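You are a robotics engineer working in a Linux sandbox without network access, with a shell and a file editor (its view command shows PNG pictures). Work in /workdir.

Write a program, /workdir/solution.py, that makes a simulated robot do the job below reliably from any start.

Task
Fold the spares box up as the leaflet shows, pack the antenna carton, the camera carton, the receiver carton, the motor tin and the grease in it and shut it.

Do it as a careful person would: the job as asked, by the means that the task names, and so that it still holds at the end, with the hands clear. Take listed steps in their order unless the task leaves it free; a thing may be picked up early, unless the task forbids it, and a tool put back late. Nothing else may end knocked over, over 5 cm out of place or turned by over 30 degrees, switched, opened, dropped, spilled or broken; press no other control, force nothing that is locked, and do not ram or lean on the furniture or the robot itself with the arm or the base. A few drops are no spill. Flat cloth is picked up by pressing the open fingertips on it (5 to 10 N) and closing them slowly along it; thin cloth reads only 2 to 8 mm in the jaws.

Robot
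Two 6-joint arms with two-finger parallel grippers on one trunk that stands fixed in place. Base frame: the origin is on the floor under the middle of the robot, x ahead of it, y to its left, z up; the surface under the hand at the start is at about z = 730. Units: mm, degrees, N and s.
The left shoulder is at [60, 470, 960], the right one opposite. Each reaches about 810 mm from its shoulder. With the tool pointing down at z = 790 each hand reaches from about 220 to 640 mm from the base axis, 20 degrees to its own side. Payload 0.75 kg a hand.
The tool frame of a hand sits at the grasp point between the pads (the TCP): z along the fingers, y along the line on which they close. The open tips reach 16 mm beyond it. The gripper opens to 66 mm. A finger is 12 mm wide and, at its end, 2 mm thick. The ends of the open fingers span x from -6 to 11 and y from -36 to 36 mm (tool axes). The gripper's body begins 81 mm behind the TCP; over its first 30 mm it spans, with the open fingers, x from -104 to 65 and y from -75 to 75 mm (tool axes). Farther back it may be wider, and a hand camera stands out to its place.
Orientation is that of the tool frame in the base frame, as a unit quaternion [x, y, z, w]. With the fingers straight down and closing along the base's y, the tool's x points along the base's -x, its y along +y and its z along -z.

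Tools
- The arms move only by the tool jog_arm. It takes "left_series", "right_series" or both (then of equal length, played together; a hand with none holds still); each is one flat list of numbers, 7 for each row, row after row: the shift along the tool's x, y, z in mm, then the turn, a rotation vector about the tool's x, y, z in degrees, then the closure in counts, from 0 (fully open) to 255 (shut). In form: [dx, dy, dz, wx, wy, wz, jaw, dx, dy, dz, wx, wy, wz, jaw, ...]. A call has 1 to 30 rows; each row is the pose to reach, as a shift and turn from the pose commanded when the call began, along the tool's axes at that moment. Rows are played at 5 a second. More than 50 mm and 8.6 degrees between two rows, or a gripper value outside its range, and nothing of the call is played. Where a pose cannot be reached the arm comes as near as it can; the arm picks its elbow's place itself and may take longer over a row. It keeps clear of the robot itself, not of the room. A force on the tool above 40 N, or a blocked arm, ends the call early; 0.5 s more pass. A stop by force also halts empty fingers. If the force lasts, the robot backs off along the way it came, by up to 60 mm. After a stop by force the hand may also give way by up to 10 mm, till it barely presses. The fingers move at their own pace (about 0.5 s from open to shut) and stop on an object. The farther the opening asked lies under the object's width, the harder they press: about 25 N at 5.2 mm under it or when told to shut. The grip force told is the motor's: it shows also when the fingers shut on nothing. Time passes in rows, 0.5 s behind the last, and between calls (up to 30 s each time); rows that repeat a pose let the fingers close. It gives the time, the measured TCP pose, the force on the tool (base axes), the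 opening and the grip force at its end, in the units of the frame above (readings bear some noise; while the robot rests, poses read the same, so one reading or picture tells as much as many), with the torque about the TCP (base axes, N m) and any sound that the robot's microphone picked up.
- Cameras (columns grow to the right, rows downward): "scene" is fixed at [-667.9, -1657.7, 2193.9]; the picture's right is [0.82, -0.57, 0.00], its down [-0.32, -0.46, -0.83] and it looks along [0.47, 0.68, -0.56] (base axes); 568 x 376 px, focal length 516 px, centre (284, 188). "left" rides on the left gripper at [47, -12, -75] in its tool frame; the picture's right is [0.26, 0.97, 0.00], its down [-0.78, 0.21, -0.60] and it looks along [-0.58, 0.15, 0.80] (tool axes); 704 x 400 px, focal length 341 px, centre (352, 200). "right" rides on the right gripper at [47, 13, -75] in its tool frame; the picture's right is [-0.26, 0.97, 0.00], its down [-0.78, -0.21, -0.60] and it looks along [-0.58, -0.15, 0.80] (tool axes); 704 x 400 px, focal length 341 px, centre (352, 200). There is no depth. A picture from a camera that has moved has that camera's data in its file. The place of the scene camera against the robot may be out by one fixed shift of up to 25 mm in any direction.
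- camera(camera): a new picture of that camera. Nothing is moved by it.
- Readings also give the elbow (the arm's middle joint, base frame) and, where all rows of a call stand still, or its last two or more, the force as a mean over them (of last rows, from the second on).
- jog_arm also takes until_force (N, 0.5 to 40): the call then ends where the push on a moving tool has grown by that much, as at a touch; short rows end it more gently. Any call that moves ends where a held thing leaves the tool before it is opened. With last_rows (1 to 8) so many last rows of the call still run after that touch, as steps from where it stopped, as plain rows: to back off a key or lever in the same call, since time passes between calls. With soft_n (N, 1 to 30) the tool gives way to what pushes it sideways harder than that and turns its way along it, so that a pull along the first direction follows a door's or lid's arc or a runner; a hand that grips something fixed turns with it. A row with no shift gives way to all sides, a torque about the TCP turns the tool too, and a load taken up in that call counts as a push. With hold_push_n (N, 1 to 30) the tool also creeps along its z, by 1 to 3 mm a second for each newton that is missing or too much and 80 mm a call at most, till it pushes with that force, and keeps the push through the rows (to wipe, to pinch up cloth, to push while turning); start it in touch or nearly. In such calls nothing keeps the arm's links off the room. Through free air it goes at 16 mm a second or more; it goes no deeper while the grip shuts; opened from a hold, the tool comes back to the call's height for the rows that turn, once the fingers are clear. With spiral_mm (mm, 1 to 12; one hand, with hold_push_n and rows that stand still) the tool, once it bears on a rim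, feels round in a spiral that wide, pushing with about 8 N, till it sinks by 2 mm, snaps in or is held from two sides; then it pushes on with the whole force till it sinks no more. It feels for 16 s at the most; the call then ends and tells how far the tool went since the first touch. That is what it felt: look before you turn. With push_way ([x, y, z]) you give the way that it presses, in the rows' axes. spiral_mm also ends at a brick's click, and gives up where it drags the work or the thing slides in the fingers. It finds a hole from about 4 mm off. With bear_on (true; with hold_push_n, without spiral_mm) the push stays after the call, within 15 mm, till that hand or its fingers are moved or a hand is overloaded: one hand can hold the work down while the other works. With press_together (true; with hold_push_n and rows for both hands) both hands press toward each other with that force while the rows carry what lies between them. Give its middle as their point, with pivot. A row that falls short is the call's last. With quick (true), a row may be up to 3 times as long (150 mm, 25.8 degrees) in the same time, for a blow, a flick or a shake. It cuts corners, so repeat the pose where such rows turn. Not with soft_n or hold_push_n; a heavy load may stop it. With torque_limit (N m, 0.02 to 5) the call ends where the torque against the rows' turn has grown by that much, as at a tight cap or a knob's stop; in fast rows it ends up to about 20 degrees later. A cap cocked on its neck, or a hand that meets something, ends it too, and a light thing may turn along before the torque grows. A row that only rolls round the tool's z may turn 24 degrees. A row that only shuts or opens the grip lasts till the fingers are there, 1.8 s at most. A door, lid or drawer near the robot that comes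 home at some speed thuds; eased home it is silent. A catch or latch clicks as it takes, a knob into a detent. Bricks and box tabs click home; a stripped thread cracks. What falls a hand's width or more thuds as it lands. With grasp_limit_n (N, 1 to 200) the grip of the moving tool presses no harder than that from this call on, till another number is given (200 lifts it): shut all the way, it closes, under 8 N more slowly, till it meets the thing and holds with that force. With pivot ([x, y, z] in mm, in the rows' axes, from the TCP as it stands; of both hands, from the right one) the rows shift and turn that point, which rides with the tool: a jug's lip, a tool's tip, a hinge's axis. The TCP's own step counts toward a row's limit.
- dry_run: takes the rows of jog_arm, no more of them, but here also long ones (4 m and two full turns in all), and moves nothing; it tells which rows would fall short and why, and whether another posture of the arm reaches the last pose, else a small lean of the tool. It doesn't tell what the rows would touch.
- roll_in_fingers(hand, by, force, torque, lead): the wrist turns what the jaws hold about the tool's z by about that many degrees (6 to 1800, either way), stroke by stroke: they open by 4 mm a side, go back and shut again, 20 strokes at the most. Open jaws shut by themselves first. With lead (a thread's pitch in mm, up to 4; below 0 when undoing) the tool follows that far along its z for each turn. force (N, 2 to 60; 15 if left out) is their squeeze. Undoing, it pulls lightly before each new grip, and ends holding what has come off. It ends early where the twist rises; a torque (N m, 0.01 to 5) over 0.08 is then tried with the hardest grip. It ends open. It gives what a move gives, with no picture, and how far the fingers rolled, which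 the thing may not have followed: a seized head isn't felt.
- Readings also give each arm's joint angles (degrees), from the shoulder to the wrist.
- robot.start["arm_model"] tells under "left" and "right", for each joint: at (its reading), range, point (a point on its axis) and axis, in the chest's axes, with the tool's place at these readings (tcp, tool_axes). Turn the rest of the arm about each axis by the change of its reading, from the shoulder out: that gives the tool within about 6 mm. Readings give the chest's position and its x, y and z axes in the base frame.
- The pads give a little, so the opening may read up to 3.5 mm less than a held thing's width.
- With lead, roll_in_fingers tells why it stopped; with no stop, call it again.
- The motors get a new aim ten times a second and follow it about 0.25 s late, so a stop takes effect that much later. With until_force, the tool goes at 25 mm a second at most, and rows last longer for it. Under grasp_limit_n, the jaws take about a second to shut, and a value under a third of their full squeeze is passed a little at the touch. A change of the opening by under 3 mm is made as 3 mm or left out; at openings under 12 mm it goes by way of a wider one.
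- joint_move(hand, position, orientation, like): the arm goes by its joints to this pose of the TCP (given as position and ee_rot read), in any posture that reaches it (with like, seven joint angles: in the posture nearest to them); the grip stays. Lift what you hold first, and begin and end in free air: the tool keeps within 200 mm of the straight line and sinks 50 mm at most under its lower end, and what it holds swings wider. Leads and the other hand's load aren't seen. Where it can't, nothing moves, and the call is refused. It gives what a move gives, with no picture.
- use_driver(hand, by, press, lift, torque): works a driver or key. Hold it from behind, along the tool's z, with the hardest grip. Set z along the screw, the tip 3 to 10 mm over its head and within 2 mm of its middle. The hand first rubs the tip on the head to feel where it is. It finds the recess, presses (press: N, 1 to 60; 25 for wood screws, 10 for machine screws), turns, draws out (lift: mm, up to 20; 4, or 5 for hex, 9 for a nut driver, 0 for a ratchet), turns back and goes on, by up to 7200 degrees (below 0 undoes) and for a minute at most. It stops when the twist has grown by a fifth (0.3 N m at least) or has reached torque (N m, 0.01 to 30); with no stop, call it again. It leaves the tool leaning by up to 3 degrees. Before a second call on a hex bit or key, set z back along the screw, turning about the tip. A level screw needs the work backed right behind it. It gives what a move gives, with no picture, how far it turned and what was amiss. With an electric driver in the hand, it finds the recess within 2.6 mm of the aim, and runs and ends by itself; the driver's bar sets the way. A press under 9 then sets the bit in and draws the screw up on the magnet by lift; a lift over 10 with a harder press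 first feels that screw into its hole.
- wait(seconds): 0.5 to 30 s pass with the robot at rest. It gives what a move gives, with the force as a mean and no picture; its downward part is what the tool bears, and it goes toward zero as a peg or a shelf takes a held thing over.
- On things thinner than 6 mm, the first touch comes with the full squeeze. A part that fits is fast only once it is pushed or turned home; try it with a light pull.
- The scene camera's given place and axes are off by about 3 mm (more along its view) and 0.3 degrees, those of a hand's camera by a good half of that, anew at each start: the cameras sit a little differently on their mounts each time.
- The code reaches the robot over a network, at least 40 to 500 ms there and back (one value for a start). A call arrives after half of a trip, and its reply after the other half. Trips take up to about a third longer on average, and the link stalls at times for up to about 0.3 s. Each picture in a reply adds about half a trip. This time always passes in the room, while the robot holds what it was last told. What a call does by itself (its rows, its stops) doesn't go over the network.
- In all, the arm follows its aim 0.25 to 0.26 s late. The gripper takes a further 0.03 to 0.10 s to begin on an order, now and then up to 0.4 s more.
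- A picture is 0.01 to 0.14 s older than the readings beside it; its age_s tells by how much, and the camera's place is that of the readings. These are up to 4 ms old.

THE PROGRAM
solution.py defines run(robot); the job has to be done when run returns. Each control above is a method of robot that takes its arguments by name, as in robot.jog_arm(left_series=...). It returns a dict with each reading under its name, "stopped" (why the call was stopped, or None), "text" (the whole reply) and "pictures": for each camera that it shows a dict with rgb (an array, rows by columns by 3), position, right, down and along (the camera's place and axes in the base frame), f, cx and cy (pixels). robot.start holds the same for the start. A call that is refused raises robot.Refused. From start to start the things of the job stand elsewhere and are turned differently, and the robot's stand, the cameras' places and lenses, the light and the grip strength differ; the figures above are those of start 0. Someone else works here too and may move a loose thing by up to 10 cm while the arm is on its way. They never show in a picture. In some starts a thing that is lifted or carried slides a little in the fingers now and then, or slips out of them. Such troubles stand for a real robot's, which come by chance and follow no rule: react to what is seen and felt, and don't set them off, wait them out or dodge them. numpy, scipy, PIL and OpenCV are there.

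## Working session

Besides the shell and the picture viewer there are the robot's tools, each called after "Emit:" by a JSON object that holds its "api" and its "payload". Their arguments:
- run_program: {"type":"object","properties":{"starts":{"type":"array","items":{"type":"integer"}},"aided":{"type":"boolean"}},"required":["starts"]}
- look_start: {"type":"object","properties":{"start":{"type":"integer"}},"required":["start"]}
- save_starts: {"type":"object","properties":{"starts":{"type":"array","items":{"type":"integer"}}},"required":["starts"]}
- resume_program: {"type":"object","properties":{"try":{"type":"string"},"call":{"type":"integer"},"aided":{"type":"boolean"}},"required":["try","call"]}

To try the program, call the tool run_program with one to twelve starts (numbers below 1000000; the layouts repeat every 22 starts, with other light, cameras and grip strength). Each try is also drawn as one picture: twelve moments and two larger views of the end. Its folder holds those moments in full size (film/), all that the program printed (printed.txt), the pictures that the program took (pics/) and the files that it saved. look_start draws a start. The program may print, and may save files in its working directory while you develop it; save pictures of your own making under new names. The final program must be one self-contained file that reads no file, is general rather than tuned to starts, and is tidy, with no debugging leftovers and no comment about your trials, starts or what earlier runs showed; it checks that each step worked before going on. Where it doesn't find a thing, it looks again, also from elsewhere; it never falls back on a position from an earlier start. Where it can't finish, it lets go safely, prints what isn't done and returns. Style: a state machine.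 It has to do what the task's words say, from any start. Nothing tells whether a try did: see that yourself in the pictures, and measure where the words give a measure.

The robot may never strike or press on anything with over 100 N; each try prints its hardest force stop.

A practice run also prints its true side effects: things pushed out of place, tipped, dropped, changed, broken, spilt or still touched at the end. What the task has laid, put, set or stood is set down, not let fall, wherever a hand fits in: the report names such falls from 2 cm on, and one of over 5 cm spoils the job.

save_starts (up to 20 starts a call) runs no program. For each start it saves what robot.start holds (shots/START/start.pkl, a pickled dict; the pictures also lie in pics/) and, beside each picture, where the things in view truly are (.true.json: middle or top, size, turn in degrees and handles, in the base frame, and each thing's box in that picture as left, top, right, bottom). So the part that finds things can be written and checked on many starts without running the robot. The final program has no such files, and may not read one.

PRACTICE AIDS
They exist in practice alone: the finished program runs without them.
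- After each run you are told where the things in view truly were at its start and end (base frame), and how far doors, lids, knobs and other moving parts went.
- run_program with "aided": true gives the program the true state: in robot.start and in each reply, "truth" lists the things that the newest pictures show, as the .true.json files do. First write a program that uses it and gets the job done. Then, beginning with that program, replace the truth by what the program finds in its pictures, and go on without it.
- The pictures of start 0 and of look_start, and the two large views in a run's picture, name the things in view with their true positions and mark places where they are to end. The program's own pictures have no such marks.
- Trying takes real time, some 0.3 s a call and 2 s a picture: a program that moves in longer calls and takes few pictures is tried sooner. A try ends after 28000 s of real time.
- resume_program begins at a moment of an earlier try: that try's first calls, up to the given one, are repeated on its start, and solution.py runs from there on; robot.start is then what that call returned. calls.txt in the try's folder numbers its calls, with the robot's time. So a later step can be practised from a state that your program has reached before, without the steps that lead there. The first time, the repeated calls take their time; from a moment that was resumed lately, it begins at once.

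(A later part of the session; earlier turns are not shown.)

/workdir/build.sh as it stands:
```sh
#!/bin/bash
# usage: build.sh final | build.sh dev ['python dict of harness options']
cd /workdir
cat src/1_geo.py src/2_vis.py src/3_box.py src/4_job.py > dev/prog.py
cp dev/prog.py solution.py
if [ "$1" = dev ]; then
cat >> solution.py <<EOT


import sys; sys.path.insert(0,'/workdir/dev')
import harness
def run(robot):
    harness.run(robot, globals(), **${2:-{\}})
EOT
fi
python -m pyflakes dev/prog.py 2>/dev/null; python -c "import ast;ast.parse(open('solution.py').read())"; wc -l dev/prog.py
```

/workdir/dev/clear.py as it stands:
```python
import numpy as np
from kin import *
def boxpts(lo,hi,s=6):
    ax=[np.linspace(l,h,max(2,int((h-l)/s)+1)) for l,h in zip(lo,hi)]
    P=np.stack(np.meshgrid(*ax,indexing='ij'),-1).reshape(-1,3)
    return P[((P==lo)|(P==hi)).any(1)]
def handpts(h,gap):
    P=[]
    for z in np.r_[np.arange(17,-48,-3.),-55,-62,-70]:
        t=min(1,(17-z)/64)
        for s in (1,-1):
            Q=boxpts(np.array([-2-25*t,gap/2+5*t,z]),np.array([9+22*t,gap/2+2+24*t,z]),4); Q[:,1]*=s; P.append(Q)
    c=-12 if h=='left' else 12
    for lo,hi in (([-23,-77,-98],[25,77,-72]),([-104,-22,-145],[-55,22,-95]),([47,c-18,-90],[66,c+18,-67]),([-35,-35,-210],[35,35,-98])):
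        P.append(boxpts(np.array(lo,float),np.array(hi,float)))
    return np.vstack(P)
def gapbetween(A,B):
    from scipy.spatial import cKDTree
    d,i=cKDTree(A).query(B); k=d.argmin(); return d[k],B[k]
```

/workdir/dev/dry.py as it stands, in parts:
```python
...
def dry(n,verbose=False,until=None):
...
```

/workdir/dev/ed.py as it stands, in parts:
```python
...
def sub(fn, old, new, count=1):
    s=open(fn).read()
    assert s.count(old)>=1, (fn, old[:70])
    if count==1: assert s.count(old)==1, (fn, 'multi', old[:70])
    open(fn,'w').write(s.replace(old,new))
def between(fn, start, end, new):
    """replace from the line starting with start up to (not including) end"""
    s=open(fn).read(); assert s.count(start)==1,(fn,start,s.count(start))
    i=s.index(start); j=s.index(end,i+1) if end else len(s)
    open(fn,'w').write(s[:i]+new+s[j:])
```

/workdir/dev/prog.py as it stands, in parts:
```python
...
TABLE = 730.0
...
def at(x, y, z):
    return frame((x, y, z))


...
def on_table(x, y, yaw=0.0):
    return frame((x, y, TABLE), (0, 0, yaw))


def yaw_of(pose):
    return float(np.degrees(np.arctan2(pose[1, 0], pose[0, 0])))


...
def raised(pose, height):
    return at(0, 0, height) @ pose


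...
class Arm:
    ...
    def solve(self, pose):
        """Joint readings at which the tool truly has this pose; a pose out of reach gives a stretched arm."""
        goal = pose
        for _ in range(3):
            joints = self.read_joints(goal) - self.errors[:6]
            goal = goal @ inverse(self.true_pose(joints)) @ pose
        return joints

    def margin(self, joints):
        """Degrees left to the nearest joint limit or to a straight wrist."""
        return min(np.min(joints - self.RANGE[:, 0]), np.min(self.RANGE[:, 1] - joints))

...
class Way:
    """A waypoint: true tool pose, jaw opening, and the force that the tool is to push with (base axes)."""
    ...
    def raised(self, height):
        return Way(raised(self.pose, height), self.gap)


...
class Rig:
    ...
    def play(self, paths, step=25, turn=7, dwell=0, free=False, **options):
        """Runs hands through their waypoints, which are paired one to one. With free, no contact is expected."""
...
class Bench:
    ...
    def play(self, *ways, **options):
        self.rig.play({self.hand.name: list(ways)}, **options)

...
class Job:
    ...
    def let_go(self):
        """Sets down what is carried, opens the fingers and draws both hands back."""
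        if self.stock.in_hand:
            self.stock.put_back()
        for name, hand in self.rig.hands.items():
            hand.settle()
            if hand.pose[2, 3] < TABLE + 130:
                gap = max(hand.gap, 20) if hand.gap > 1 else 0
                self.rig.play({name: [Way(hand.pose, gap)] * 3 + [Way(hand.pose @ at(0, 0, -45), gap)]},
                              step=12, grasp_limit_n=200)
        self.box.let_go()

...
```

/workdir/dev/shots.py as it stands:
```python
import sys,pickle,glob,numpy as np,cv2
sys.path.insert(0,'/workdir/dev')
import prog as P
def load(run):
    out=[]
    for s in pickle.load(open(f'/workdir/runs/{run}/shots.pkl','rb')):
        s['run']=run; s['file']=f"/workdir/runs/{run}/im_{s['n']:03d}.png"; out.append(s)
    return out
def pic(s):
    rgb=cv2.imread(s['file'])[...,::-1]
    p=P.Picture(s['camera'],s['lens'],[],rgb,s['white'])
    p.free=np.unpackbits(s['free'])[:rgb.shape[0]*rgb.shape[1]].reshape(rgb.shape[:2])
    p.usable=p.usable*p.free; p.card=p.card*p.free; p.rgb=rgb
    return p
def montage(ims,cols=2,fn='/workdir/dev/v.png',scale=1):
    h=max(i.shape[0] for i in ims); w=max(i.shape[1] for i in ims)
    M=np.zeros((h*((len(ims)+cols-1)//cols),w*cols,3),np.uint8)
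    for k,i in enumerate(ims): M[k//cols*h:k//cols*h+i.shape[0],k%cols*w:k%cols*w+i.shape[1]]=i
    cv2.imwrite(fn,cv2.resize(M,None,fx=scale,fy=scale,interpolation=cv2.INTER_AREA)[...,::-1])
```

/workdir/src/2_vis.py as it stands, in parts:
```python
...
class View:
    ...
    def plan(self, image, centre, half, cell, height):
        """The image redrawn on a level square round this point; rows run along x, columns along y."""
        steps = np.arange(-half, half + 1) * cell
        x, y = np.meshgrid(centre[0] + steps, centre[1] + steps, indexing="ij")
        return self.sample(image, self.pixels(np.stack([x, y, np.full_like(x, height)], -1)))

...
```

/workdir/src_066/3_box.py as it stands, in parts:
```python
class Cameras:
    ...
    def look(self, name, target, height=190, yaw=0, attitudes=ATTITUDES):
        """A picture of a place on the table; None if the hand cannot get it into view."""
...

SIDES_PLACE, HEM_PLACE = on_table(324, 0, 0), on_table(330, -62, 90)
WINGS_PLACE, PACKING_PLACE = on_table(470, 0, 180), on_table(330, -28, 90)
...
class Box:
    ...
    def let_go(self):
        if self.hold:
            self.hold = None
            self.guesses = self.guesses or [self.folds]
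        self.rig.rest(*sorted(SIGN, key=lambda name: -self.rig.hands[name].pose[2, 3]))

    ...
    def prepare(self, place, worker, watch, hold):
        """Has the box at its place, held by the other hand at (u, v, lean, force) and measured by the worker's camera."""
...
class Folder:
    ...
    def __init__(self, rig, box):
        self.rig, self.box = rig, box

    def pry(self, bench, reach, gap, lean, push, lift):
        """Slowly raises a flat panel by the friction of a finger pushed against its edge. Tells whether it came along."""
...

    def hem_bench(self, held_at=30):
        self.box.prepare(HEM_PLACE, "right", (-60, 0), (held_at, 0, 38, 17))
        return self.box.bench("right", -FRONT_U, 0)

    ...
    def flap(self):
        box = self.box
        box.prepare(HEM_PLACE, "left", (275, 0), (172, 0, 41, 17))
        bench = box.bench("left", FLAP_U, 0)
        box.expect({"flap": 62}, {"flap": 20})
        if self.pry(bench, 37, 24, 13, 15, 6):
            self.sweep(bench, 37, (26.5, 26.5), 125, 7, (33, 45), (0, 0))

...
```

```bash
cd /workdir; cat src/1_geo.py
```

```text
"""Folds the spares box, packs the five spares in it and shuts it.

The hand cameras first measure the flat card from several postures, which calibrates both arms. After that every
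move is planned in the box's own frame (u towards the lid, v to its left, z up from the table) and is checked by
fitting a hinged model of the card to a new picture. Units are mm, degrees and N.
"""
from collections import Counter, namedtuple
from dataclasses import dataclass
from enum import Enum
from itertools import product

import cv2
import numpy as np
from scipy.spatial.transform import Rotation

TABLE = 730.0
STAND_FRONT, STAND_BOTTOM, STAND_TOP = 176.0, 775.0, 838.0
SIGN = {"left": 1, "right": -1}
OTHER = {"left": "right", "right": "left"}


class Trouble(Exception):
    """A step did not work out."""


class LostHold(Trouble):
    """What the fingers held has left them."""


# ---------------------------------------------------------------------------------------------------- geometry

def frame(shift=(0, 0, 0), turn=(0, 0, 0)):
    pose = np.eye(4)
    pose[:3, :3] = cv2.Rodrigues(np.radians(np.asarray(turn, float)))[0]
    pose[:3, 3] = shift
    return pose


def at(x, y, z):
    return frame((x, y, z))


def rx(angle):
    return frame(turn=(angle, 0, 0))


def ry(angle):
    return frame(turn=(0, angle, 0))


def rz(angle):
    return frame(turn=(0, 0, angle))


def on_table(x, y, yaw=0.0):
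    return frame((x, y, TABLE), (0, 0, yaw))


def yaw_of(pose):
    return float(np.degrees(np.arctan2(pose[1, 0], pose[0, 0])))


def inverse(pose):
    result = np.eye(4)
    result[:3, :3] = pose[:3, :3].T
    result[:3, 3] = -pose[:3, :3].T @ pose[:3, 3]
    return result


def apply(pose, points):
    return np.asarray(points, float) @ pose[:3, :3].T + pose[:3, 3]


def step_between(start, end):
    """Shift and rotation vector that lead from one pose to another, in the axes of the first."""
    step = inverse(start) @ end
    return np.r_[step[:3, 3], Rotation.from_matrix(step[:3, :3]).as_rotvec(degrees=True)]


def apart(start, end):
    step = step_between(start, end)
    return np.linalg.norm(step[:3]), np.linalg.norm(step[3:])


def blend(start, end, share):
    step = step_between(start, end) * share
    return start @ frame(step[:3], step[3:])


def raised(pose, height):
    return at(0, 0, height) @ pose


def glide(start, end, parts=6):
    """Level poses along a straight line, turning the shorter way about the vertical."""
    turn = (yaw_of(end) - yaw_of(start) + 180) % 360 - 180
    return [frame(start[:3, 3] + (end[:3, 3] - start[:3, 3]) * share, (0, 0, yaw_of(start) + turn * share))
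            for share in np.linspace(0, 1, parts + 1)]


def ray(angle):
    """Direction (y, z) of a panel that lay towards -y and has been folded by this angle."""
    return np.array([-np.cos(np.radians(angle)), np.sin(np.radians(angle))])


def tween(keys, parts):
    """The key rows with evenly spaced rows between them."""
    keys = np.array(keys, float)
    return [keys[0]] + [a + (b - a) * k / parts for a, b in zip(keys, keys[1:]) for k in range(1, parts + 1)]


def block(xs, ys, zs):
    return np.array(list(product(xs, ys, zs)), float)


def common_area(*solids):
    """The area that two convex solids share when seen from above."""
    return cv2.intersectConvexConvex(*(cv2.convexHull(solid[:, :2].astype(np.float32)) for solid in solids))[0]


DOWN = ry(180)
MIRROR = np.diag([1.0, -1.0, 1.0, 1.0])
FINGERTIPS = at(-3, 0, -16)


# -------------------------------------------------------------------------------------------------------- arms

def finger_solids(gap):
    finger = [np.vstack([block((-2, 9), (0, 2.5), (17.5,)), block((-27, 27), (5, 26), (-47,))]),
              block((-27, 29), (5, 30), (-72, -47))]
    return [(part + (0, gap / 2, 0)) * (1, s, 1) for part in finger for s in (1, -1)]


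HAND_SOLIDS = [block((-26, 28), (-80, 80), (-101, -69)), block((-107, -30), (-25, 25), (-148, -92)),
               block((25, 70), (-33, 33), (-100, -64)), block((-40, 40), (-40, 40), (-260, -98))]


class Arm:
    """One arm's kinematics, as built and as calibrated."""

    UPPER, FOREARM, WRIST = np.array([59.55, 0.0, 300.0]), 300.0, 199.7
    RANGE = np.array([[-175, 175], [-104, 70], [18, 178], [-175, 175], [8, 126], [-175, 175]], float)
    # Expected errors of: joint zeros, shoulder place and tilt, elbow, forearm, camera place and axes.
    SPREAD = np.array([.8, .4, .5, 2.5, 2, 2.5, 4, 4, 4, .3, .3] + [1.4] * 6 + [1.6] * 3 + [.15] * 3)
    PERFECT = np.zeros(len(SPREAD))

    def __init__(self, name):
        self.shoulder = np.array([60.0, 470.0 * SIGN[name], 960.0])
        self.sense = np.array([-SIGN[name], 1, 1, -SIGN[name], 1, -SIGN[name]])
        self.errors = self.PERFECT.copy()

    def links(self, joints, errors):
        a = (joints + errors[:6]) * self.sense
        chain = [frame(self.shoulder + errors[6:9], (*errors[9:11], 0)) @ rz(a[0])]
        for link in (ry(a[1]), frame(self.UPPER + errors[11:14], (0, a[2] - 90, 0)),
                     frame(errors[14:17] + (self.FOREARM, 0, 0), (a[3], 0, 0)), ry(a[4]),
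                     frame((self.WRIST, 0, 0), (a[5], 0, 0)), ry(90)):
            chain.append(chain[-1] @ link)
        return chain

    def read_pose(self, joints):
        return self.links(joints, self.PERFECT)[-1]

    def true_pose(self, joints):
        return self.links(joints, self.errors)[-1]

    def camera(self, joints, mount, errors=None):
        errors = self.errors if errors is None else errors
        return self.links(joints, errors)[-1] @ mount @ frame(errors[17:20], errors[20:23])

    def read_joints(self, pose, side=1):
        """Joint angles at which the arm would read this pose, with the wrist bent to this side."""
        wrist = pose[:3, 3] - self.WRIST * pose[:3, 2] - self.shoulder
        upper, crank = np.linalg.norm(self.UPPER), np.degrees(np.arctan2(self.UPPER[0], self.UPPER[2]))
        span = np.clip(np.linalg.norm(wrist), 20, upper + self.FOREARM - 1e-6)
        waist = np.degrees(np.arctan2(wrist[1], wrist[0]))
        rise = np.degrees(np.arctan2(wrist[2], np.hypot(wrist[0], wrist[1])))
        spread = np.degrees(np.arccos((upper ** 2 + span ** 2 - self.FOREARM ** 2) / (2 * upper * span)))
        bend = np.degrees(np.arccos((upper ** 2 + self.FOREARM ** 2 - span ** 2) / (2 * upper * self.FOREARM)))
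        shoulder, elbow = 90 - rise - spread - crank, 180 - bend + crank
        r = inverse(rz(waist) @ ry(shoulder + elbow - 90)) @ pose @ ry(-90)
        pitch = np.degrees(np.arccos(np.clip(r[0, 0], -1, 1)))
        roll, spin = np.degrees(np.arctan2(side * r[[1, 0], [0, 1]], side * r[[2, 0], [0, 2]] * (-1, 1)))
        return self.sense * (waist, shoulder, elbow, roll, side * pitch, spin)

    def solve(self, pose):
        """Joint readings at which the tool truly has this pose; a pose out of reach gives a stretched arm."""
        goal = pose
        for _ in range(3):
            joints = self.read_joints(goal) - self.errors[:6]
            goal = goal @ inverse(self.true_pose(joints)) @ pose
        return joints

    def margin(self, joints):
        """Degrees left to the nearest joint limit or to a straight wrist."""
        return min(np.min(joints - self.RANGE[:, 0]), np.min(self.RANGE[:, 1] - joints))

    def room(self, poses, gap=66):
        """The least margin along a path: degrees to a joint limit, or mm to the stand that the robot keeps clear of."""
        path = np.array([self.solve(pose) for pose in poses])
        if np.any(np.abs(np.diff(path, axis=0)) > 70):
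            return -99.0
        points = np.vstack([(solid[:, None] * share + solid * (1 - share)).reshape(-1, 3)
                            for solid in HAND_SOLIDS + finger_solids(gap) for share in (0.25, 0.5)])
        x, _, z = np.vstack([apply(self.read_pose(joints), points) for joints in path]).T
        return min(*map(self.margin, path), np.maximum(x - STAND_FRONT, z - STAND_TOP).min())

    def torques(self, joints, force):
        """Joint torques (N m) that make the tool push with this force."""
        chain = self.links(joints, self.errors)
        return self.sense * [np.cross(link[:3, axis], chain[-1][:3, 3] - link[:3, 3]) @ force / 1000
                             for link, axis in zip(chain, (2, 1, 1, 0, 1, 0))]


@dataclass
class Way:
    """A waypoint: true tool pose, jaw opening, and the force that the tool is to push with (base axes)."""
    pose: np.ndarray
    gap: float
    force: np.ndarray = (0.0, 0.0, 0.0)

    def towards(self, other, share):
        return Way(blend(self.pose, other.pose, share), self.gap + (other.gap - self.gap) * share,
                   np.add(self.force, np.subtract(other.force, self.force) * share))

    def slack(self):
        return Way(self.pose, self.gap)

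    def raised(self, height):
        return Way(raised(self.pose, height), self.gap)


class Hand:
    """A hand's readings, and the commands that bring its soft, sticky joints to a waypoint."""

    # The joints' sag and friction in degrees: a constant, and a part for each metre that the arm is stretched out.
    SAG = np.array([[0, 0, .11, 0, 0, 0], [0, 2.15, .85, 0, 0, 0]])
    FRICTION = np.array([[.1, 0, .4, .19, .25, .18], [0, 1.7, 0, 0, 0, 0]])
    STIFFNESS = np.array([1.2, 3.5, 3.8, .8, 2.3, .5])

    def __init__(self, name, reply):
        self.name, self.arm = name, Arm(name)
        self.trend, self.drift = np.zeros(6), np.zeros(6)
        self.read(reply)
        self.aim = Way(self.pose, self.gap)
        self.sent, self.sent_is_known = self.reading, False

    def read(self, reply):
        turn = Rotation.from_quat(reply[self.name + "_ee_rot"]).as_rotvec(degrees=True)
        self.reading = frame(reply[self.name + "_position"], turn)
        self.joints = self.arm.read_joints(self.reading, 1 if reply[self.name + "_joint angles"][5] > 0 else -1)
        self.gap, self.load = reply[self.name + "_finger_gap"], reply[self.name + "_wrist_force"][2]

    @property
    def pose(self):
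        return self.arm.true_pose(self.joints)

    def settle(self):
        """Takes the place where the hand stands as its aim."""
        self.aim = Way(self.pose, self.aim.gap)

    def commands(self, start, ways):
        joints, result = self.arm.solve(start.pose), []
        for way in ways:
            before, joints = joints, self.arm.solve(way.pose)
            if self.arm.margin(joints) < 0.5:
                raise Trouble(f"the {self.name} hand cannot reach {way.pose[:3, 3].round()}")
            self.trend = np.clip(self.trend + (joints - before) / 0.06, -1, 1)
            wrist = way.pose[:3, 3] - Arm.WRIST * way.pose[:3, 2] - self.arm.shoulder
            stretch = np.array([1, np.hypot(wrist[0], wrist[1]) / 1000])
            lead = stretch @ self.FRICTION * self.trend + self.arm.torques(joints, way.force) / self.STIFFNESS
            result.append((self.arm.read_pose(joints - stretch @ self.SAG - self.drift + lead), way.gap))
        return result

    def learn(self, joints_before):
        """Takes the lag that is left after a move through free air into account."""
        wanted = self.arm.solve(self.aim.pose)
        moved = (np.abs(self.trend) > 0.99) & (np.abs(wanted - joints_before) > 0.1)
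        self.drift = np.clip(self.drift + 0.65 * moved * (self.joints - wanted), -0.8, 0.8)


class Rig:
    """Both hands, and all calls to the robot."""

    def __init__(self, robot):
        self.robot = robot
        self.hands = {name: Hand(name, robot.start) for name in SIGN}
        self.heard = ""

    def call(self, control, **arguments):
        try:
            reply = getattr(self.robot, control)(**arguments)
        except self.robot.Refused as refusal:
            raise Trouble(f"{control} was refused: {refusal}") from refusal
        if "left_position" in reply:
            for hand in self.hands.values():
                hand.read(reply)
        self.heard += reply.get("heard") or ""
        return reply

    def swing(self, name, pose):
        """A joint move; afterwards the commanded pose is known exactly."""
        hand = self.hands[name]
        joints = hand.arm.solve(pose)
        command = hand.arm.read_pose(joints)
        self.call("joint_move", hand=name, position=command[:3, 3].tolist(),
                  orientation=Rotation.from_matrix(command[:3, :3]).as_quat().tolist(),
                  like=np.insert(joints, 2, 0).tolist())
        hand.sent, hand.sent_is_known, hand.drift = command, True, np.zeros(6)
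        hand.settle()

    def play(self, paths, step=25, turn=7, dwell=0, free=False, **options):
        """Runs hands through their waypoints, which are paired one to one. With free, no contact is expected."""
        hands = [self.hands[name] for name in paths]
        if free:
            for hand in hands:
                hand.settle()
        count = max(len(path) for path in paths.values())
        keys = [[hand.aim, *paths[hand.name]] + paths[hand.name][-1:] * (count - len(paths[hand.name])) for hand in hands]
        dense = [[] for _ in hands]
        for i in range(count):
            size = max(max(*np.divide(apart(key[i].pose, key[i + 1].pose), (step, turn)),
                           np.linalg.norm(np.subtract(key[i + 1].force, key[i].force)) / 6) for key in keys)
            parts = max(1, int(np.ceil(size - 1e-6)))
            for ways, key in zip(dense, keys):
                ways += [key[i].towards(key[i + 1], k / parts) for k in range(1, parts + 1)]
        rows = [hand.commands(hand.aim, ways + ways[-1:] * dwell) for hand, ways in zip(hands, dense)]
        before = [hand.joints for hand in hands]
        for hand, key in zip(hands, keys):
            hand.aim = key[-1]
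        self.send(hands, list(zip(*rows)), options)
        if free:
            for hand, joints in zip(hands, before):
                hand.learn(joints)

    def send(self, hands, rows, options):
        """Sends rows of (command, gap), one pair for each hand, in as many calls as they need."""
        short, last = [], [hand.sent for hand in hands]
        for row in rows:
            parts = 1 + int(max(max(np.divide(apart(a, b), (48, 8.4))) for a, (b, _) in zip(last, row)))
            short += [[(blend(a, b, k / parts), gap) for a, (b, gap) in zip(last, row)] for k in range(1, parts + 1)]
            last = [command for command, _ in row]
        for first in range(0, len(short), 30):
            series = {}
            for hand, column in zip(hands, zip(*short[first:first + 30])):
                series[hand.name + "_series"] = [round(float(value), 3) for command, gap in column for value in
                                                 (*step_between(hand.sent, command), np.clip(255 - gap * 255 / 66, 0, 255))]
                hand.sent = column[-1][0]
            reply = self.call("jog_arm", **series, **options)
            reason = reply["stopped"] or next((key for key in reply if "out of reach" in key), None)
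            if reason:
                for hand in self.hands.values():
                    hand.sent, hand.sent_is_known = hand.reading, False
                    hand.settle()
                raise (LostHold if "left the tool" in reason else Trouble)(reason)

    def insist(self, name, ways, **options):
        """Moves a hand whose fingers may lose their hold on the way; both hands then take up their aims again."""
        paths = {hand.name: ways if hand.name == name else [hand.aim] for hand in self.hands.values()}
        try:
            self.play({name: ways}, **options)
        except LostHold:
            self.play(paths, **options)

    def press(self, name, ways, limit):
        """Goes on through waypoints one at a time, till the hand reads this much upward force."""
        for way in ways:
            if self.hands[name].load > limit:
                return
            self.play({name: [way]})

    def route(self, name, goal, clear):
        """Waypoints up to a clear height, over to the goal with all joints turning evenly, and down."""
        hand = self.hands[name]
        start, end = (raised(pose, max(0, TABLE + clear + 16 - pose[2, 3])) for pose in (hand.pose, goal.pose))
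        first, last = hand.arm.solve(start), hand.arm.solve(end)
        ways = [Way(start, hand.aim.gap)]
        parts = 1 + int(np.abs(last - first).max() / 20)
        for share in np.arange(1, parts) / parts:
            pose = hand.arm.true_pose(first + (last - first) * share)
            dip = start[2, 3] + (end[2, 3] - start[2, 3]) * share - pose[2, 3]
            ways.append(Way(raised(pose, max(dip, 0)), hand.aim.gap + (goal.gap - hand.aim.gap) * share))
        return ways + [Way(end, goal.gap), goal]

    def go(self, name, *ways, clear=85, exact=True):
        """Travels to the first waypoint from above, on through the others, and corrects what is left."""
        hand = self.hands[name]
        self.play({name: self.route(name, ways[0], clear) + list(ways[1:])}, step=30, turn=8, free=True)
        for _ in range(2 * exact):
            if apart(hand.pose, hand.aim.pose)[0] > 1.2:
                self.play({name: [hand.aim]}, free=True)

    def lower(self, name, way, *heights):
        """Comes straight down to a waypoint, and makes up for the lag that shows at each of these heights."""
        for height in heights:
            self.play({name: [way.raised(height)]}, step=12, free=True)
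        self.play({name: [way]}, step=8)

    def rest(self, *names):
        """Eases hands off what they touch and takes them out of the way."""
        for name in names:
            hand, home = self.hands[name], at(330, 300 * SIGN[name], 930) @ rx(-15 * SIGN[name]) @ DOWN
            if np.any(hand.aim.force):
                hand.settle()
                self.play({name: [hand.aim, hand.aim.raised(10)]}, step=10)
            if apart(hand.pose, home)[0] > 25:
                self.go(name, Way(home, hand.aim.gap), clear=130, exact=False)
            if not hand.sent_is_known:
                self.swing(name, raised(home, 12))


class Bench:
    """Writes a hand's moves in a frame whose -y points to that hand's side, as for the right hand."""

    def __init__(self, rig, name, pose):
        self.rig, self.hand, self.pose = rig, rig.hands[name], pose
        self.flip = MIRROR if name == "left" else np.eye(4)

    def go(self, *ways, **options):
        self.rig.go(self.hand.name, *ways, **options)

    def play(self, *ways, **options):
        self.rig.play({self.hand.name: list(ways)}, **options)

    def insist(self, *ways, **options):
        self.rig.insist(self.hand.name, list(ways), **options)

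    def press(self, ways, limit):
        self.rig.press(self.hand.name, ways, limit)

    def way(self, tool, gap, force=(0, 0)):
        axes = self.pose @ self.flip
        return Way(axes @ tool @ self.flip, gap, axes[:3, 1:3] @ force)

    def tips(self, point, lean, gap, force=(0, 0), offset=0.0):
        """Puts the middle of the fingertips at (y, z); the hand leans to its own side."""
        return self.way(at(0, *point) @ rx(lean) @ DOWN @ FINGERTIPS @ at(0, -offset, 0), gap, force)

    def outer(self, point, lean, gap, force=(0, 0)):
        return self.tips(point, lean, gap, force, -gap / 2)

    def inner(self, point, lean, gap, force=(0, 0)):
        return self.tips(point, lean, gap, force, gap / 2 + 1)

    def outer_place(self):
        tool = self.flip @ inverse(self.pose) @ self.hand.pose @ self.flip
        return apply(tool, (3, -self.hand.gap / 2, 16))[1:]
```

```bash
cd /workdir; cat > dev/dryhem.py <<'E'
import sys; sys.path.insert(0,'/workdir/dev')
import dry, prog as P, numpy as np
y=float(sys.argv[1]); edge=float(sys.argv[2]); x=float(sys.argv[3]) if len(sys.argv)>3 else 330
P.HEM_PLACE=P.on_table(x,y,90)
t0=dry.things
def things(n):
    T=t0(n); T['tray']=dict(centre=[330,edge-55,742],size=[260,110,24],yaw=0); return T
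dry.things=things
print('y',y,'edge',edge,'x',x)
dry.dry(20)
E
for a in "-62 -275" "-12 -225" "38 -175" "-12 -225 310" "20 -175 310"; do python dev/dryhem.py $a > "/tmp/h_${a// /_}.txt" 2>&1 & done; wait; cat /tmp/h_*.txt | grep -v "move/\|take/"
```

```text
y -12.0 edge -225.0 x 330
20 DONE 4 rows,calls,pics [3837, 431, 64] time 1262
    margin 6 clear/park/move
    tray 2 clear/park/move
    hh 11 ears/ear
    hh 12 ears/flatten_back_ear
    tray 7 hem/raise_front/sweep/go
    hh 9 hem/lock_hem/insist/insist
    hh 14 wings/wing/sweep/press
    table 7 shut/shut/go/go
y -12.0 edge -225.0 x 310.0
20 DONE 4 rows,calls,pics [3852, 432, 64] time 1266
    margin 6 clear/park/move
    tray 2 clear/park/move
    hh 11 ears/ear
    hh 12 ears/flatten_back_ear
    tray 7 hem/raise_front/sweep/go
    hh 9 hem/lock_hem/insist/insist
    margin 5 wings/wing/prepare/bring
    hh 14 wings/wing/sweep/press
    table 7 shut/shut/go/go
y -62.0 edge -275.0 x 330
20 DONE 4 rows,calls,pics [3848, 432, 64] time 1266
    margin 6 clear/park/move
    tray 0 clear/park/move
    hh 11 ears/ear
    hh 12 ears/flatten_back_ear
    tray 7 hem/raise_front/sweep/go
    hh 9 hem/lock_hem/insist/insist
    hh 14 wings/wing/sweep/press
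    table 7 shut/shut/go/go
y 20.0 edge -175.0 x 310.0
Trouble while trying to fold and lock the front wall: right cannot reach [396.  23. 876.] [ 56.  68.  11.   0. 101. -34.] in hem/raise_front/hem_bench/prepare
Trouble while letting go: right cannot reach [396.  23. 868.] [ 56.  69.  11.   0. 100. -34.] in recover/let_go
Trouble while letting go: right cannot reach [396.  23. 868.] [ 56.  69.  11.   0. 100. -34.] in recover/let_go
Trouble while letting go: right cannot reach [396.  23. 868.] [ 56.  69.  11.   0. 100. -34.] in recover/let_go
Trouble while trying to fold and lock the front wall: right cannot reach [396.  23. 876.] [ 56.  68.  11.   0. 101. -34.] in hem/inspect/look
Trouble while letting go: right cannot reach [396.  23. 868.] [ 56.  69.  11.   0. 100. -34.] in recover/let_go
Trouble while letting go: right cannot reach [396.  23. 868.] [ 56.  69.  11.   0. 100. -34.] in recover/let_go
Trouble while letting go: right cannot reach [396.  23. 868.] [ 56.  69.  11.   0. 100. -34.] in recover/let_go
Trouble while trying to fold and lock the front wall: right cannot reach [396.  23. 876.] [ 56.  68.  11.   0. 101. -34.] in hem/inspect/look
Trouble while letting go: right cannot reach [396.  23. 868.] [ 56.  69.  11.   0. 100. -34.] in recover/let_go
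Trouble while letting go: right cannot reach [396.  23. 868.] [ 56.  69.  11.   0. 100. -34.] in recover/let_go
Trouble while letting go: right cannot reach [396.  23. 868.] [ 56.  69.  11.   0. 100. -34.] in recover/let_go
20 HEM 4 rows,calls,pics [1872, 188, 38] time 600
    margin 6 clear/park/move
    tray 4 clear/park/move
    tray 2 sides/side/sweep/go
    tray 4 sides/side/sweep
    hh 11 ears/ear
    hh 12 ears/flatten_back_ear
    margin 2 hem/raise_front/hem_bench/prepare
y 38.0 edge -175.0 x 330
Trouble while trying to crease the lid's flap: right cannot reach [333. 200. 831.] [63. 72. 20. 22. 52. 55.] in flap/flap/prepare/go
Trouble while trying to crease the lid's flap: right cannot reach [333. 200. 831.] [63. 72. 20. 22. 52. 55.] in flap/flap/prepare/go
Trouble while trying to crease the lid's flap: right cannot reach [333. 200. 831.] [63. 72. 20. 22. 52. 55.] in flap/flap/prepare/go
20 FLAP 4 rows,calls,pics [2390, 250, 46] time 774
    margin 6 clear/park/move
    tray 4 clear/park/move
    tray 2 sides/side/sweep/go
    tray 4 sides/side/sweep
    hh 11 ears/ear
    hh 12 ears/flatten_back_ear
    tray 7 hem/raise_front/sweep/go
    hh 9 hem/lock_hem/insist/insist
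```

```bash
cd /workdir; cat dev/harness.py; ls dev/*.py | tr '\n' ' '
```

```text
import sys,os,glob,pickle,time,traceback,io,numpy as np,cv2,enum
from collections import Counter
SHORT={'left side':'LS','right side':'RS','left front ear':'LFE','right front ear':'RFE','left back ear':'LBE','right back ear':'RBE','front wall':'FW','wall top':'WT','inner wall':'IW','back wall':'BW','lid':'LID','lid flap':'FLAP','left lid wing':'LW','right lid wing':'RW'}
MINE={'lid flap':'flap','left lid wing':'left wing','right lid wing':'right wing'}
def fmt(v,n=0): return '['+' '.join(f'{x:.{n}f}' for x in np.ravel(v))+']'
def run(robot,G,until=None,patch=None,pics=True,visits=None,troubles=None):
    out=open('trace.txt','w',buffering=1); T={}; seen={}; S=dict(n=0,t=0,last=robot.start); summary=[]; shots=[]; J=[]
    def log(*a): print(*a,file=out)
    def note(r):
        for t in r.get('truth') or []: T[t['name']]=t
        if 'left_position' in r: S['last']=r; S['t']=r.get('t',S['t'])
    def changes():
        o=''
        for k,t in T.items():
            n=k[11:]
            if n in SHORT:
                if abs(t['now']-seen.get(n,0))>0.9: o+=f' {SHORT[n]}={t["now"]:.0f}'; seen[n]=t['now']
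            elif k=='spares box' or k in [s.name for s in G['SPARES']]:
                v=np.array([*t['centre'],t['yaw'],t.get('tilt',0)])
                if k not in seen or np.abs(v-seen[k]).max()>1.5:
                    if k in seen: o+=f' {k.split()[-1] if k=="spares box" else k.split()[0]}={fmt(t["centre"])}@{t["yaw"]+90*(k=="spares box"):.0f}'+(f'/{t["tilt"]}' if t.get('tilt') else '')
                    seen[k]=v
        return o
    def where():
        f=sys._getframe(); names=[]
        while f:
            if f.f_globals is G and f.f_code.co_name not in('run','step','play','send','call','<genexpr>','<lambda>'): names.append(f.f_code.co_name); 
            f=f.f_back
        return '/'.join(names[::-1][1:][-3:] or names)
    note(robot.start); changes()
    if patch: exec(open(patch).read(),G)
    if visits: G['Job'].VISITS=visits
    if troubles: G['Job'].TROUBLES=troubles
    job=G['Job'](robot) if 'left' in (robot.start.get('pictures') or {}) and robot.start.get('t',0)<0.01 else None
    classes={k:v for k,v in G.items() if isinstance(v,type) and getattr(v,'__module__',None)==G['__name__']}
    class Pk(pickle.Pickler):
        def persistent_id(s,o):
            if o is robot: return ('robot',)
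            if isinstance(o,enum.Enum): return ('enum',type(o).__name__,o.name)
            if isinstance(o,type) and classes.get(o.__name__) is o: return ('class',o.__name__)
            if type(o).__name__=='Spare': return ('spare',o.name)
            if callable(o) and getattr(o,'hook',0): return ('none',)
    class Up(pickle.Unpickler):
        def persistent_load(s,p):
            return {'robot':lambda:robot,'enum':lambda:G[p[1]][p[2]],'class':lambda:G[p[1]],'spare':lambda:[x for x in G['SPARES'] if x.name==p[1]][0],'none':lambda:None}[p[0]]()
    def key(r): return (round(r.get('t',-1),1),*np.round(r['left_position'],0),*np.round(r['right_position'],0))
    ck=[]
    if job is None:
        for fn in sorted(glob.glob('/workdir/runs/*/ckpt.pkl'),reverse=True):
            try: c=[c for c in pickle.load(open(fn,'rb')) if np.abs(np.subtract(c['key'],key(robot.start))).max()<1.1]
            except Exception: continue
            if c: c=c[-1]; job=Up(io.BytesIO(c['job'])).load(); S['n']=c['n']; T.update({**c['T'],**T}); changes(); log('resumed',fn,c['n']); break
        else: print('no checkpoint',key(robot.start)); return
        job.visits.clear(); job.troubles.clear()
        for hand in job.rig.hands.values(): hand.__dict__.setdefault('load',0); hand.__dict__.setdefault('sent_is_known',False)
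        st=job.stock; st.__dict__.setdefault('misses',0)
        if not hasattr(st,'set_in'):
            st.places={s:st.places[s.name] for s in G['SPARES'] if s.name in st.places}; st.astray=None; st.set_in=set(); st.tries=Counter(); job.box.picture=None
    def call(self,control,**a):
        try: r=call0(self,control,**a)
        except G['Trouble'] as e: log('REFUSED',e); raise
        S['n']+=1; note(r); S['cam']=control=='camera'
        if control=='camera': S['shot']=r['pictures'][a['camera']]; return r
        o=f"#{S['n']} {S['t']:.0f}s {where()}"
        for h,hand in self.hands.items():
            if h+'_series' in a or a.get('hand')==h:
                o+=f" |{h[0].upper()} e={fmt(hand.pose[:3,3]-hand.aim.pose[:3,3],1)} F={fmt(r[h+'_wrist_force'])} g={r[h+'_finger_gap']:.1f}"
                J.append((S['n'],h,hand.arm.read_joints(hand.sent),hand.joints.copy(),hand.trend.copy(),hand.drift.copy(),float(np.linalg.norm(hand.aim.force)),where(),hand.arm.solve(hand.aim.pose),bool(r.get('stopped'))))
        if r.get('heard'): o+=' HEARD '+r['heard']
        if r.get('stopped'): o+=' STOPPED '+r['stopped'][:80]
        o+=''.join(' !!'+k[:90] for k in r if 'out of reach' in k or 'short' in k)
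        log(o+changes()); return r
    call0=G['Rig'].call; G['Rig'].call=call
    def take(self,name):
        p=take0(self,name); S['pic']=p
        if pics:
            fn=os.path.abspath(f"im_{S['n']:03d}.png"); cv2.imwrite(fn,S['shot']['rgb'][...,::-1])
            shots.append(dict(n=S['n'],name=name,file=fn,camera=p.camera,lens=(p.focal,p.centre,p.shape),white=p.white,free=np.packbits(p.free),T=dict(T),pose=job.box.pose,guesses=list(job.box.guesses),moved=job.box.moved,where=where(),joints=self.rig.hands[name].joints,mount=self.mounts[name]))
        return p
    take0=G['Cameras'].take; G['Cameras'].take=take
    def truebox():
        t=T['spares box']; return G['on_table'](*t['centre'][:2],t['yaw']+90)
    def measure(*a):
        t0=time.process_time(); f=measure0(*a); o=f"  #{S['n']} fit trust={f.trust:.3f} {time.process_time()-t0:.1f}s"
        if 'spares box' in T:
            d=G['step_between'](truebox(),f.pose); e=f.pose[:2,3]-truebox()[:2,3]; o+=f" err={fmt([*(e-S.get('off',0)),d[5]],1)}"
            if f.trust>0.94: S['off']=e
            for k,s in SHORT.items():
                tr=T.get('spares box '+k,{}).get('now',np.nan); e=f.angles[MINE.get(k,k)]
                if abs(tr-e)>2.5 or MINE.get(k,k) in a[3]: o+=f' {s}:{e:.0f}/{tr:.0f}'
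        else: o+=' '+fmt([*f.pose[:2,3],G['yaw_of'](f.pose)])+''.join(f' {s}:{f.angles[MINE.get(k,k)]:.0f}' for k,s in SHORT.items() if MINE.get(k,k) in a[3])
        log(o); return f
    measure0=G['measure']; G['measure']=measure
    def calibrate(arms,s,box):
        t0=time.process_time(); r=cal0(arms,s,box)
        if 'spares box' in T: S['off']=r[0][:2,3]-truebox()[:2,3]
        log(f"  #{S['n']} calib {s[-1].name} misfit={r[1]:.0f} info={s[-1].information[0,0]:.0f} {time.process_time()-t0:.1f}s"+(f" err={fmt(G['step_between'](truebox(),r[0])[[0,1,5]],1)}" if 'spares box' in T else '')); return r
    cal0=G['calibrate']; G['calibrate']=calibrate
    def spot(self,pic,spare):
        p=spot0(self,pic,spare); t=T.get(spare.name)
        if p is None:
            if 'survey' not in where(): log(f"  #{S['n']} {spare.name} NOT SEEN")
        else: log(f"  #{S['n']} {spare.name} {fmt(p[:3,3])}"+(f" err={fmt(p[:2,3]-t['centre'][:2]-S.get('off',0),1)} {0 if spare.round else (G['yaw_of'](p)-t['yaw']+90+90*(spare.size[0]<spare.size[1]))%180-90:.0f}" if t else ''))
        return p
    spot0=G['Stock'].spot; G['Stock'].spot=spot
    def pr(*a): s=' '.join(map(str,a)); log('PRINT',s); summary.append(f"#{S['n']} {s[:150]}")
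    G['print']=pr; G['log']=log; G['TRUTH']=T
    class Stop(Exception): pass
    def step(self):
        if until and self.state.name==until: raise Stop
        if not S.get('cam'):
            pass
        b=io.BytesIO(); Pk(b).dump(self); 
        log(f"== {self.state.name} {self.visits[self.state]} at call {S['n']}")
        step0(self)
    def prepared(self,*a,**k):
        return prep0(self,*a,**k)
    step0=G['Job'].step
    def step(self):
        b=io.BytesIO(); Pk(b).dump(self); ck.append(dict(key=key(S['last']),n=S['n'],job=b.getvalue(),T=dict(T)))
        pickle.dump(ck,open('ckpt.pkl','wb')); pickle.dump(shots,open('shots.pkl','wb'))
        log(f"== {self.state.name} {self.visits[self.state]} at call {S['n']}")
        if until and self.state.name==until: raise Stop
        step0(self)
    G['Job'].step=step
    try: job.run()
    except (Stop,SystemExit): pass
    except Exception: s=traceback.format_exc(); log(s); summary.append(s[-700:])
    finally:
        pickle.dump(J,open('joints.pkl','wb'))
        pickle.dump(shots,open('shots.pkl','wb'))
        summary.append(f"{job.state.name} t={S['t']:.0f} "+' '.join(f'{k.name[:3]}{v}' for k,v in job.visits.items()))
        log('END',summary[-1]); print('\n'.join(summary[-7:]))
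dev/ang.py dev/clear.py dev/data.py dev/dry.py dev/dryhem.py dev/ed.py dev/fric.py dev/harness.py dev/ident.py dev/kin.py dev/layout.py dev/lib.py dev/mont.py dev/mot.py dev/ops.py dev/ops2.py dev/p_hem.py dev/p_pry.py dev/packstats.py dev/post.py dev/prog.py dev/shots.py dev/stats.py dev/stiff.py dev/summ.py dev/tintest.py dev/trays.py dev/v.py dev/vis.py dev/vis0.py dev/vistest.py 
```

```bash
cd /workdir; cat > /tmp/e1.py <<'E'
import sys; sys.path.insert(0,'/workdir/dev')
from ed import *
between(V,'def bare_table','    return (seen & ~busy)','''def clutter(picture):
    """The pixels that show an edge or a colour, and so anything but smooth, grey table."""
    light = cv2.GaussianBlur(picture.light, (0, 0), 1.0)
    slope = np.hypot(cv2.Sobel(light, cv2.CV_32F, 1, 0), cv2.Sobel(light, cv2.CV_32F, 0, 1)) / 8
    marked = (slope > 0.028) | (np.hypot(picture.warm, picture.green) > 0.3)
    return cv2.dilate((marked * picture.free).astype(np.uint8), np.ones((5, 5), np.uint8))


def bare_table(pictures, centre, half, cell):
    """A plan of where the pictures show table and nothing else."""
    seen, busy = False, False
    for picture in pictures:
        seen = seen | (picture.plan(picture.free, centre, half, cell, TABLE) > 0)
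        busy = busy | (picture.plan(clutter(picture), centre, half, cell, TABLE) > 0)
''')
E
cat dev/ed.py; python /tmp/e1.py; tail -22 src/2_vis.py
```

```text
G,V,B,J='src/1_geo.py','src/2_vis.py','src/3_box.py','src/4_job.py'
def sub(fn, old, new, count=1):
    s=open(fn).read()
    assert s.count(old)>=1, (fn, old[:70])
    if count==1: assert s.count(old)==1, (fn, 'multi', old[:70])
    open(fn,'w').write(s.replace(old,new))
def between(fn, start, end, new):
    """replace from the line starting with start up to (not including) end"""
    s=open(fn).read(); assert s.count(start)==1,(fn,start,s.count(start))
    i=s.index(start); j=s.index(end,i+1) if end else len(s)
    open(fn,'w').write(s[:i]+new+s[j:])


def find_spare(picture, spare, floor=0.0):
    return (find_coloured if spare.colour else find_tin)(picture, spare, floor)


def clutter(picture):
    """The pixels that show an edge or a colour, and so anything but smooth, grey table."""
    light = cv2.GaussianBlur(picture.light, (0, 0), 1.0)
    slope = np.hypot(cv2.Sobel(light, cv2.CV_32F, 1, 0), cv2.Sobel(light, cv2.CV_32F, 0, 1)) / 8
    marked = (slope > 0.028) | (np.hypot(picture.warm, picture.green) > 0.3)
    return cv2.dilate((marked * picture.free).astype(np.uint8), np.ones((5, 5), np.uint8))


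def bare_table(pictures, centre, half, cell):
    """A plan of where the pictures show table and nothing else."""
    seen, busy = False, False
    for picture in pictures:
        seen = seen | (picture.plan(picture.free, centre, half, cell, TABLE) > 0)
        busy = busy | (picture.plan(clutter(picture), centre, half, cell, TABLE) > 0)
    return (seen & ~busy).astype(np.uint8)
```

```bash
cd /workdir; ./build.sh dev >/dev/null; cat > dev/trays2.py <<'E'
import sys,glob,os,numpy as np,cv2
sys.path.insert(0,'/workdir/dev')
import shots as S, prog as P
tiles=[]
for s in range(22):
    run=[r for r in (f'066_start{s}',f'065_start{s}',f'059_start{s}') if os.path.exists(f'/workdir/runs/{r}/shots.pkl')][0]
    L=[sh for sh in S.load(run) if 'survey' in sh['where'] and sh['name']=='right'][:2]
    row=[]
    for sh in L:
        p=S.pic(sh)
        pl=p.plan(P.clutter(p),(330,-270),35,4.0,P.TABLE+20); fr=p.plan(p.free.astype(np.uint8),(330,-270),35,4.0,P.TABLE+20)
        rgb=p.plan(np.ascontiguousarray(p.rgb),(330,-270),35,4.0,P.TABLE+20).copy()
        rgb[pl>0]=(255,0,0); rgb[fr==0]=(0,0,80)
        row.append(cv2.resize(rgb[::-1,::-1],None,fx=2,fy=2,interpolation=cv2.INTER_NEAREST))
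    out=np.hstack(row); cv2.putText(out,str(s),(3,16),0,.6,(255,255,0),2); tiles.append(out)
S.montage(tiles,5)
E
python dev/trays2.py
```

```text
(no output)
```

View /workdir/dev/v.png

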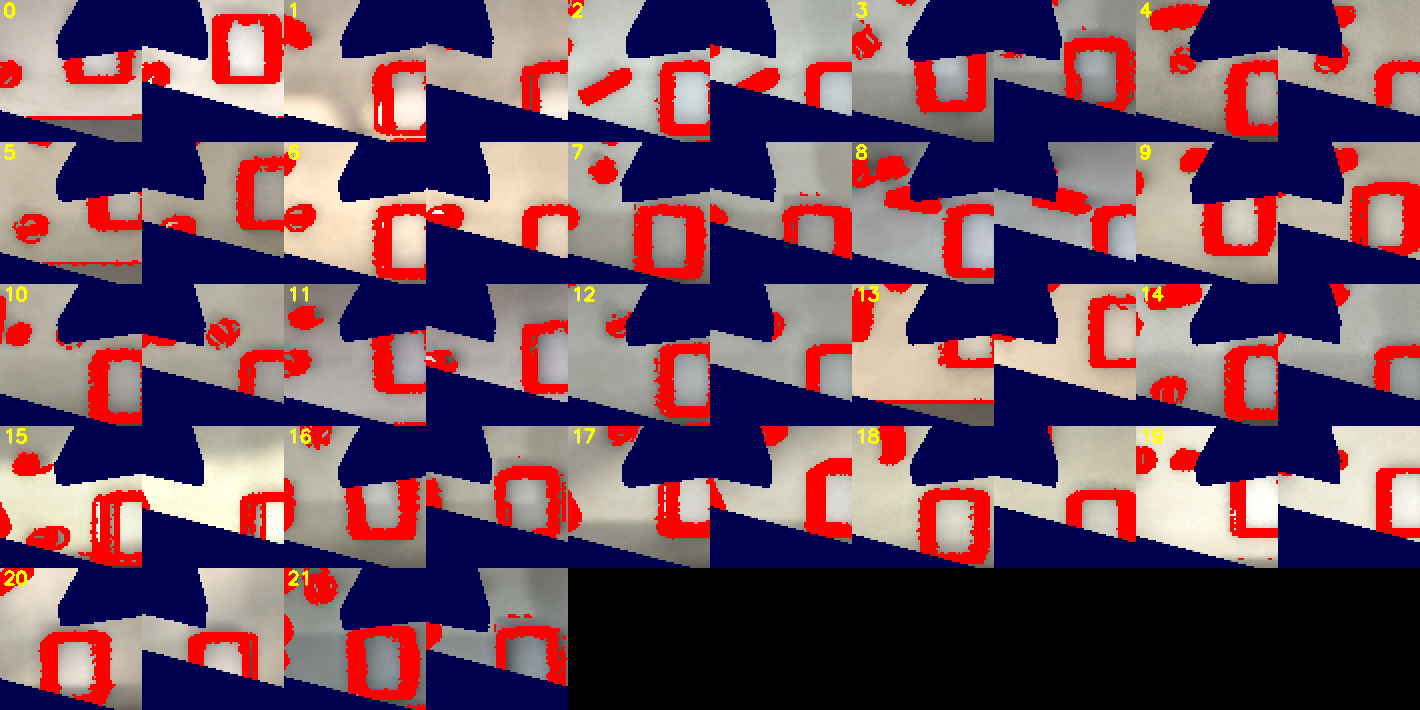

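```bash
cd /workdir; cat > /tmp/e2.py <<'E'
import sys; sys.path.insert(0,'/workdir/dev')
from ed import *
sub(B,'SIDES_PLACE, HEM_PLACE = on_table(324, 0, 0), on_table(330, -62, 90)','SIDES_PLACE, ENDS_PLACE = on_table(324, 0, 0), on_table(330, -62, 90)')
sub(B,'box.prepare(HEM_PLACE, "left"','box.prepare(ENDS_PLACE, "left"')
sub(B,'''        self.rig, self.box = rig, box

    def pry''','''        self.rig, self.box, self.hem_place = rig, box, None

    def pry''')
sub(B,'''    def hem_bench(self, held_at=30):
        self.box.prepare(HEM_PLACE, "right", (-60, 0), (held_at, 0, 38, 17))
''','''    def find_hem_place(self):
        """A place for the box at which the flat front panel and the fingers behind it keep clear of other things."""
        (x, y), half, cell = ENDS_PLACE[:2, 3], 19, 4.0
        strip = x, y - 160
        self.box.let_go()
        picture = self.box.cameras.look("right", strip, 280)
        marks = picture.plan(clutter(picture), strip, half, cell, TABLE + 20).sum(0)
        edge = strip[1] + cell * (np.flatnonzero(marks > 5).max(initial=0) - half)
        return on_table(x, np.clip(edge + 203, y, y + 90), yaw_of(ENDS_PLACE))

    def hem_bench(self, held_at=30):
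        if self.hem_place is None:
            self.hem_place = self.find_hem_place()
        self.box.prepare(self.hem_place, "right", (-60, 0), (held_at, 0, 38, 17))
''')
sub(G,'''    def room(self, poses, gap=66):''','''    def within_reach(self, pose):
        """The pose, drawn in towards the shoulder if the arm is too short for it."""
        inward = (self.shoulder - pose[:3, 3]) * (1, 1, 0) / 100
        nearer = (at(*inward * percent) @ pose for percent in range(12))
        return next((each for each in nearer if self.margin(self.solve(each)) > 1), pose)

    def room(self, poses, gap=66):''')
sub(G,'''        start, end = (raised(pose, max(0, TABLE + clear + 16 - pose[2, 3])) for pose in (hand.pose, goal.pose))
''','''        start, end = (hand.arm.within_reach(raised(pose, max(0, TABLE + clear + 16 - pose[2, 3])))
                      for pose in (hand.pose, goal.pose))
''')
sub(G,'''            ways.append(Way(raised(pose, max(dip, 0)), hand.aim.gap + (goal.gap - hand.aim.gap) * share))
''','''            pose = hand.arm.within_reach(raised(pose, max(dip, 0)))
            ways.append(Way(pose, hand.aim.gap + (goal.gap - hand.aim.gap) * share))
''')
sub(J,'''                self.rig.play({name: [Way(hand.pose, gap)] * 3 + [Way(hand.pose @ at(0, 0, -45), gap)]},
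                              step=12, grasp_limit_n=200)
''','''                ways = [Way(hand.arm.within_reach(hand.pose @ at(0, 0, -back)), gap) for back in (0, 0, 0, 45)]
                self.rig.play({name: ways}, step=12, grasp_limit_n=200)
''')
E
python /tmp/e2.py; grep -n "def look" -A8 src/3_box.py | head -12
```

```text
40:    def look(self, name, target, height=190, yaw=0, attitudes=ATTITUDES):
41-        """A picture of a place on the table; None if the hand cannot get it into view."""
42-        pose = self.viewpoint(name, target, height, yaw, attitudes)
43-        if pose is None:
44-            return None
45-        self.rig.play({name: self.rig.route(name, Way(pose, 66), 130)}, step=35, turn=8, dwell=1, free=True)
46-        return self.take(name)
47-
48-
```

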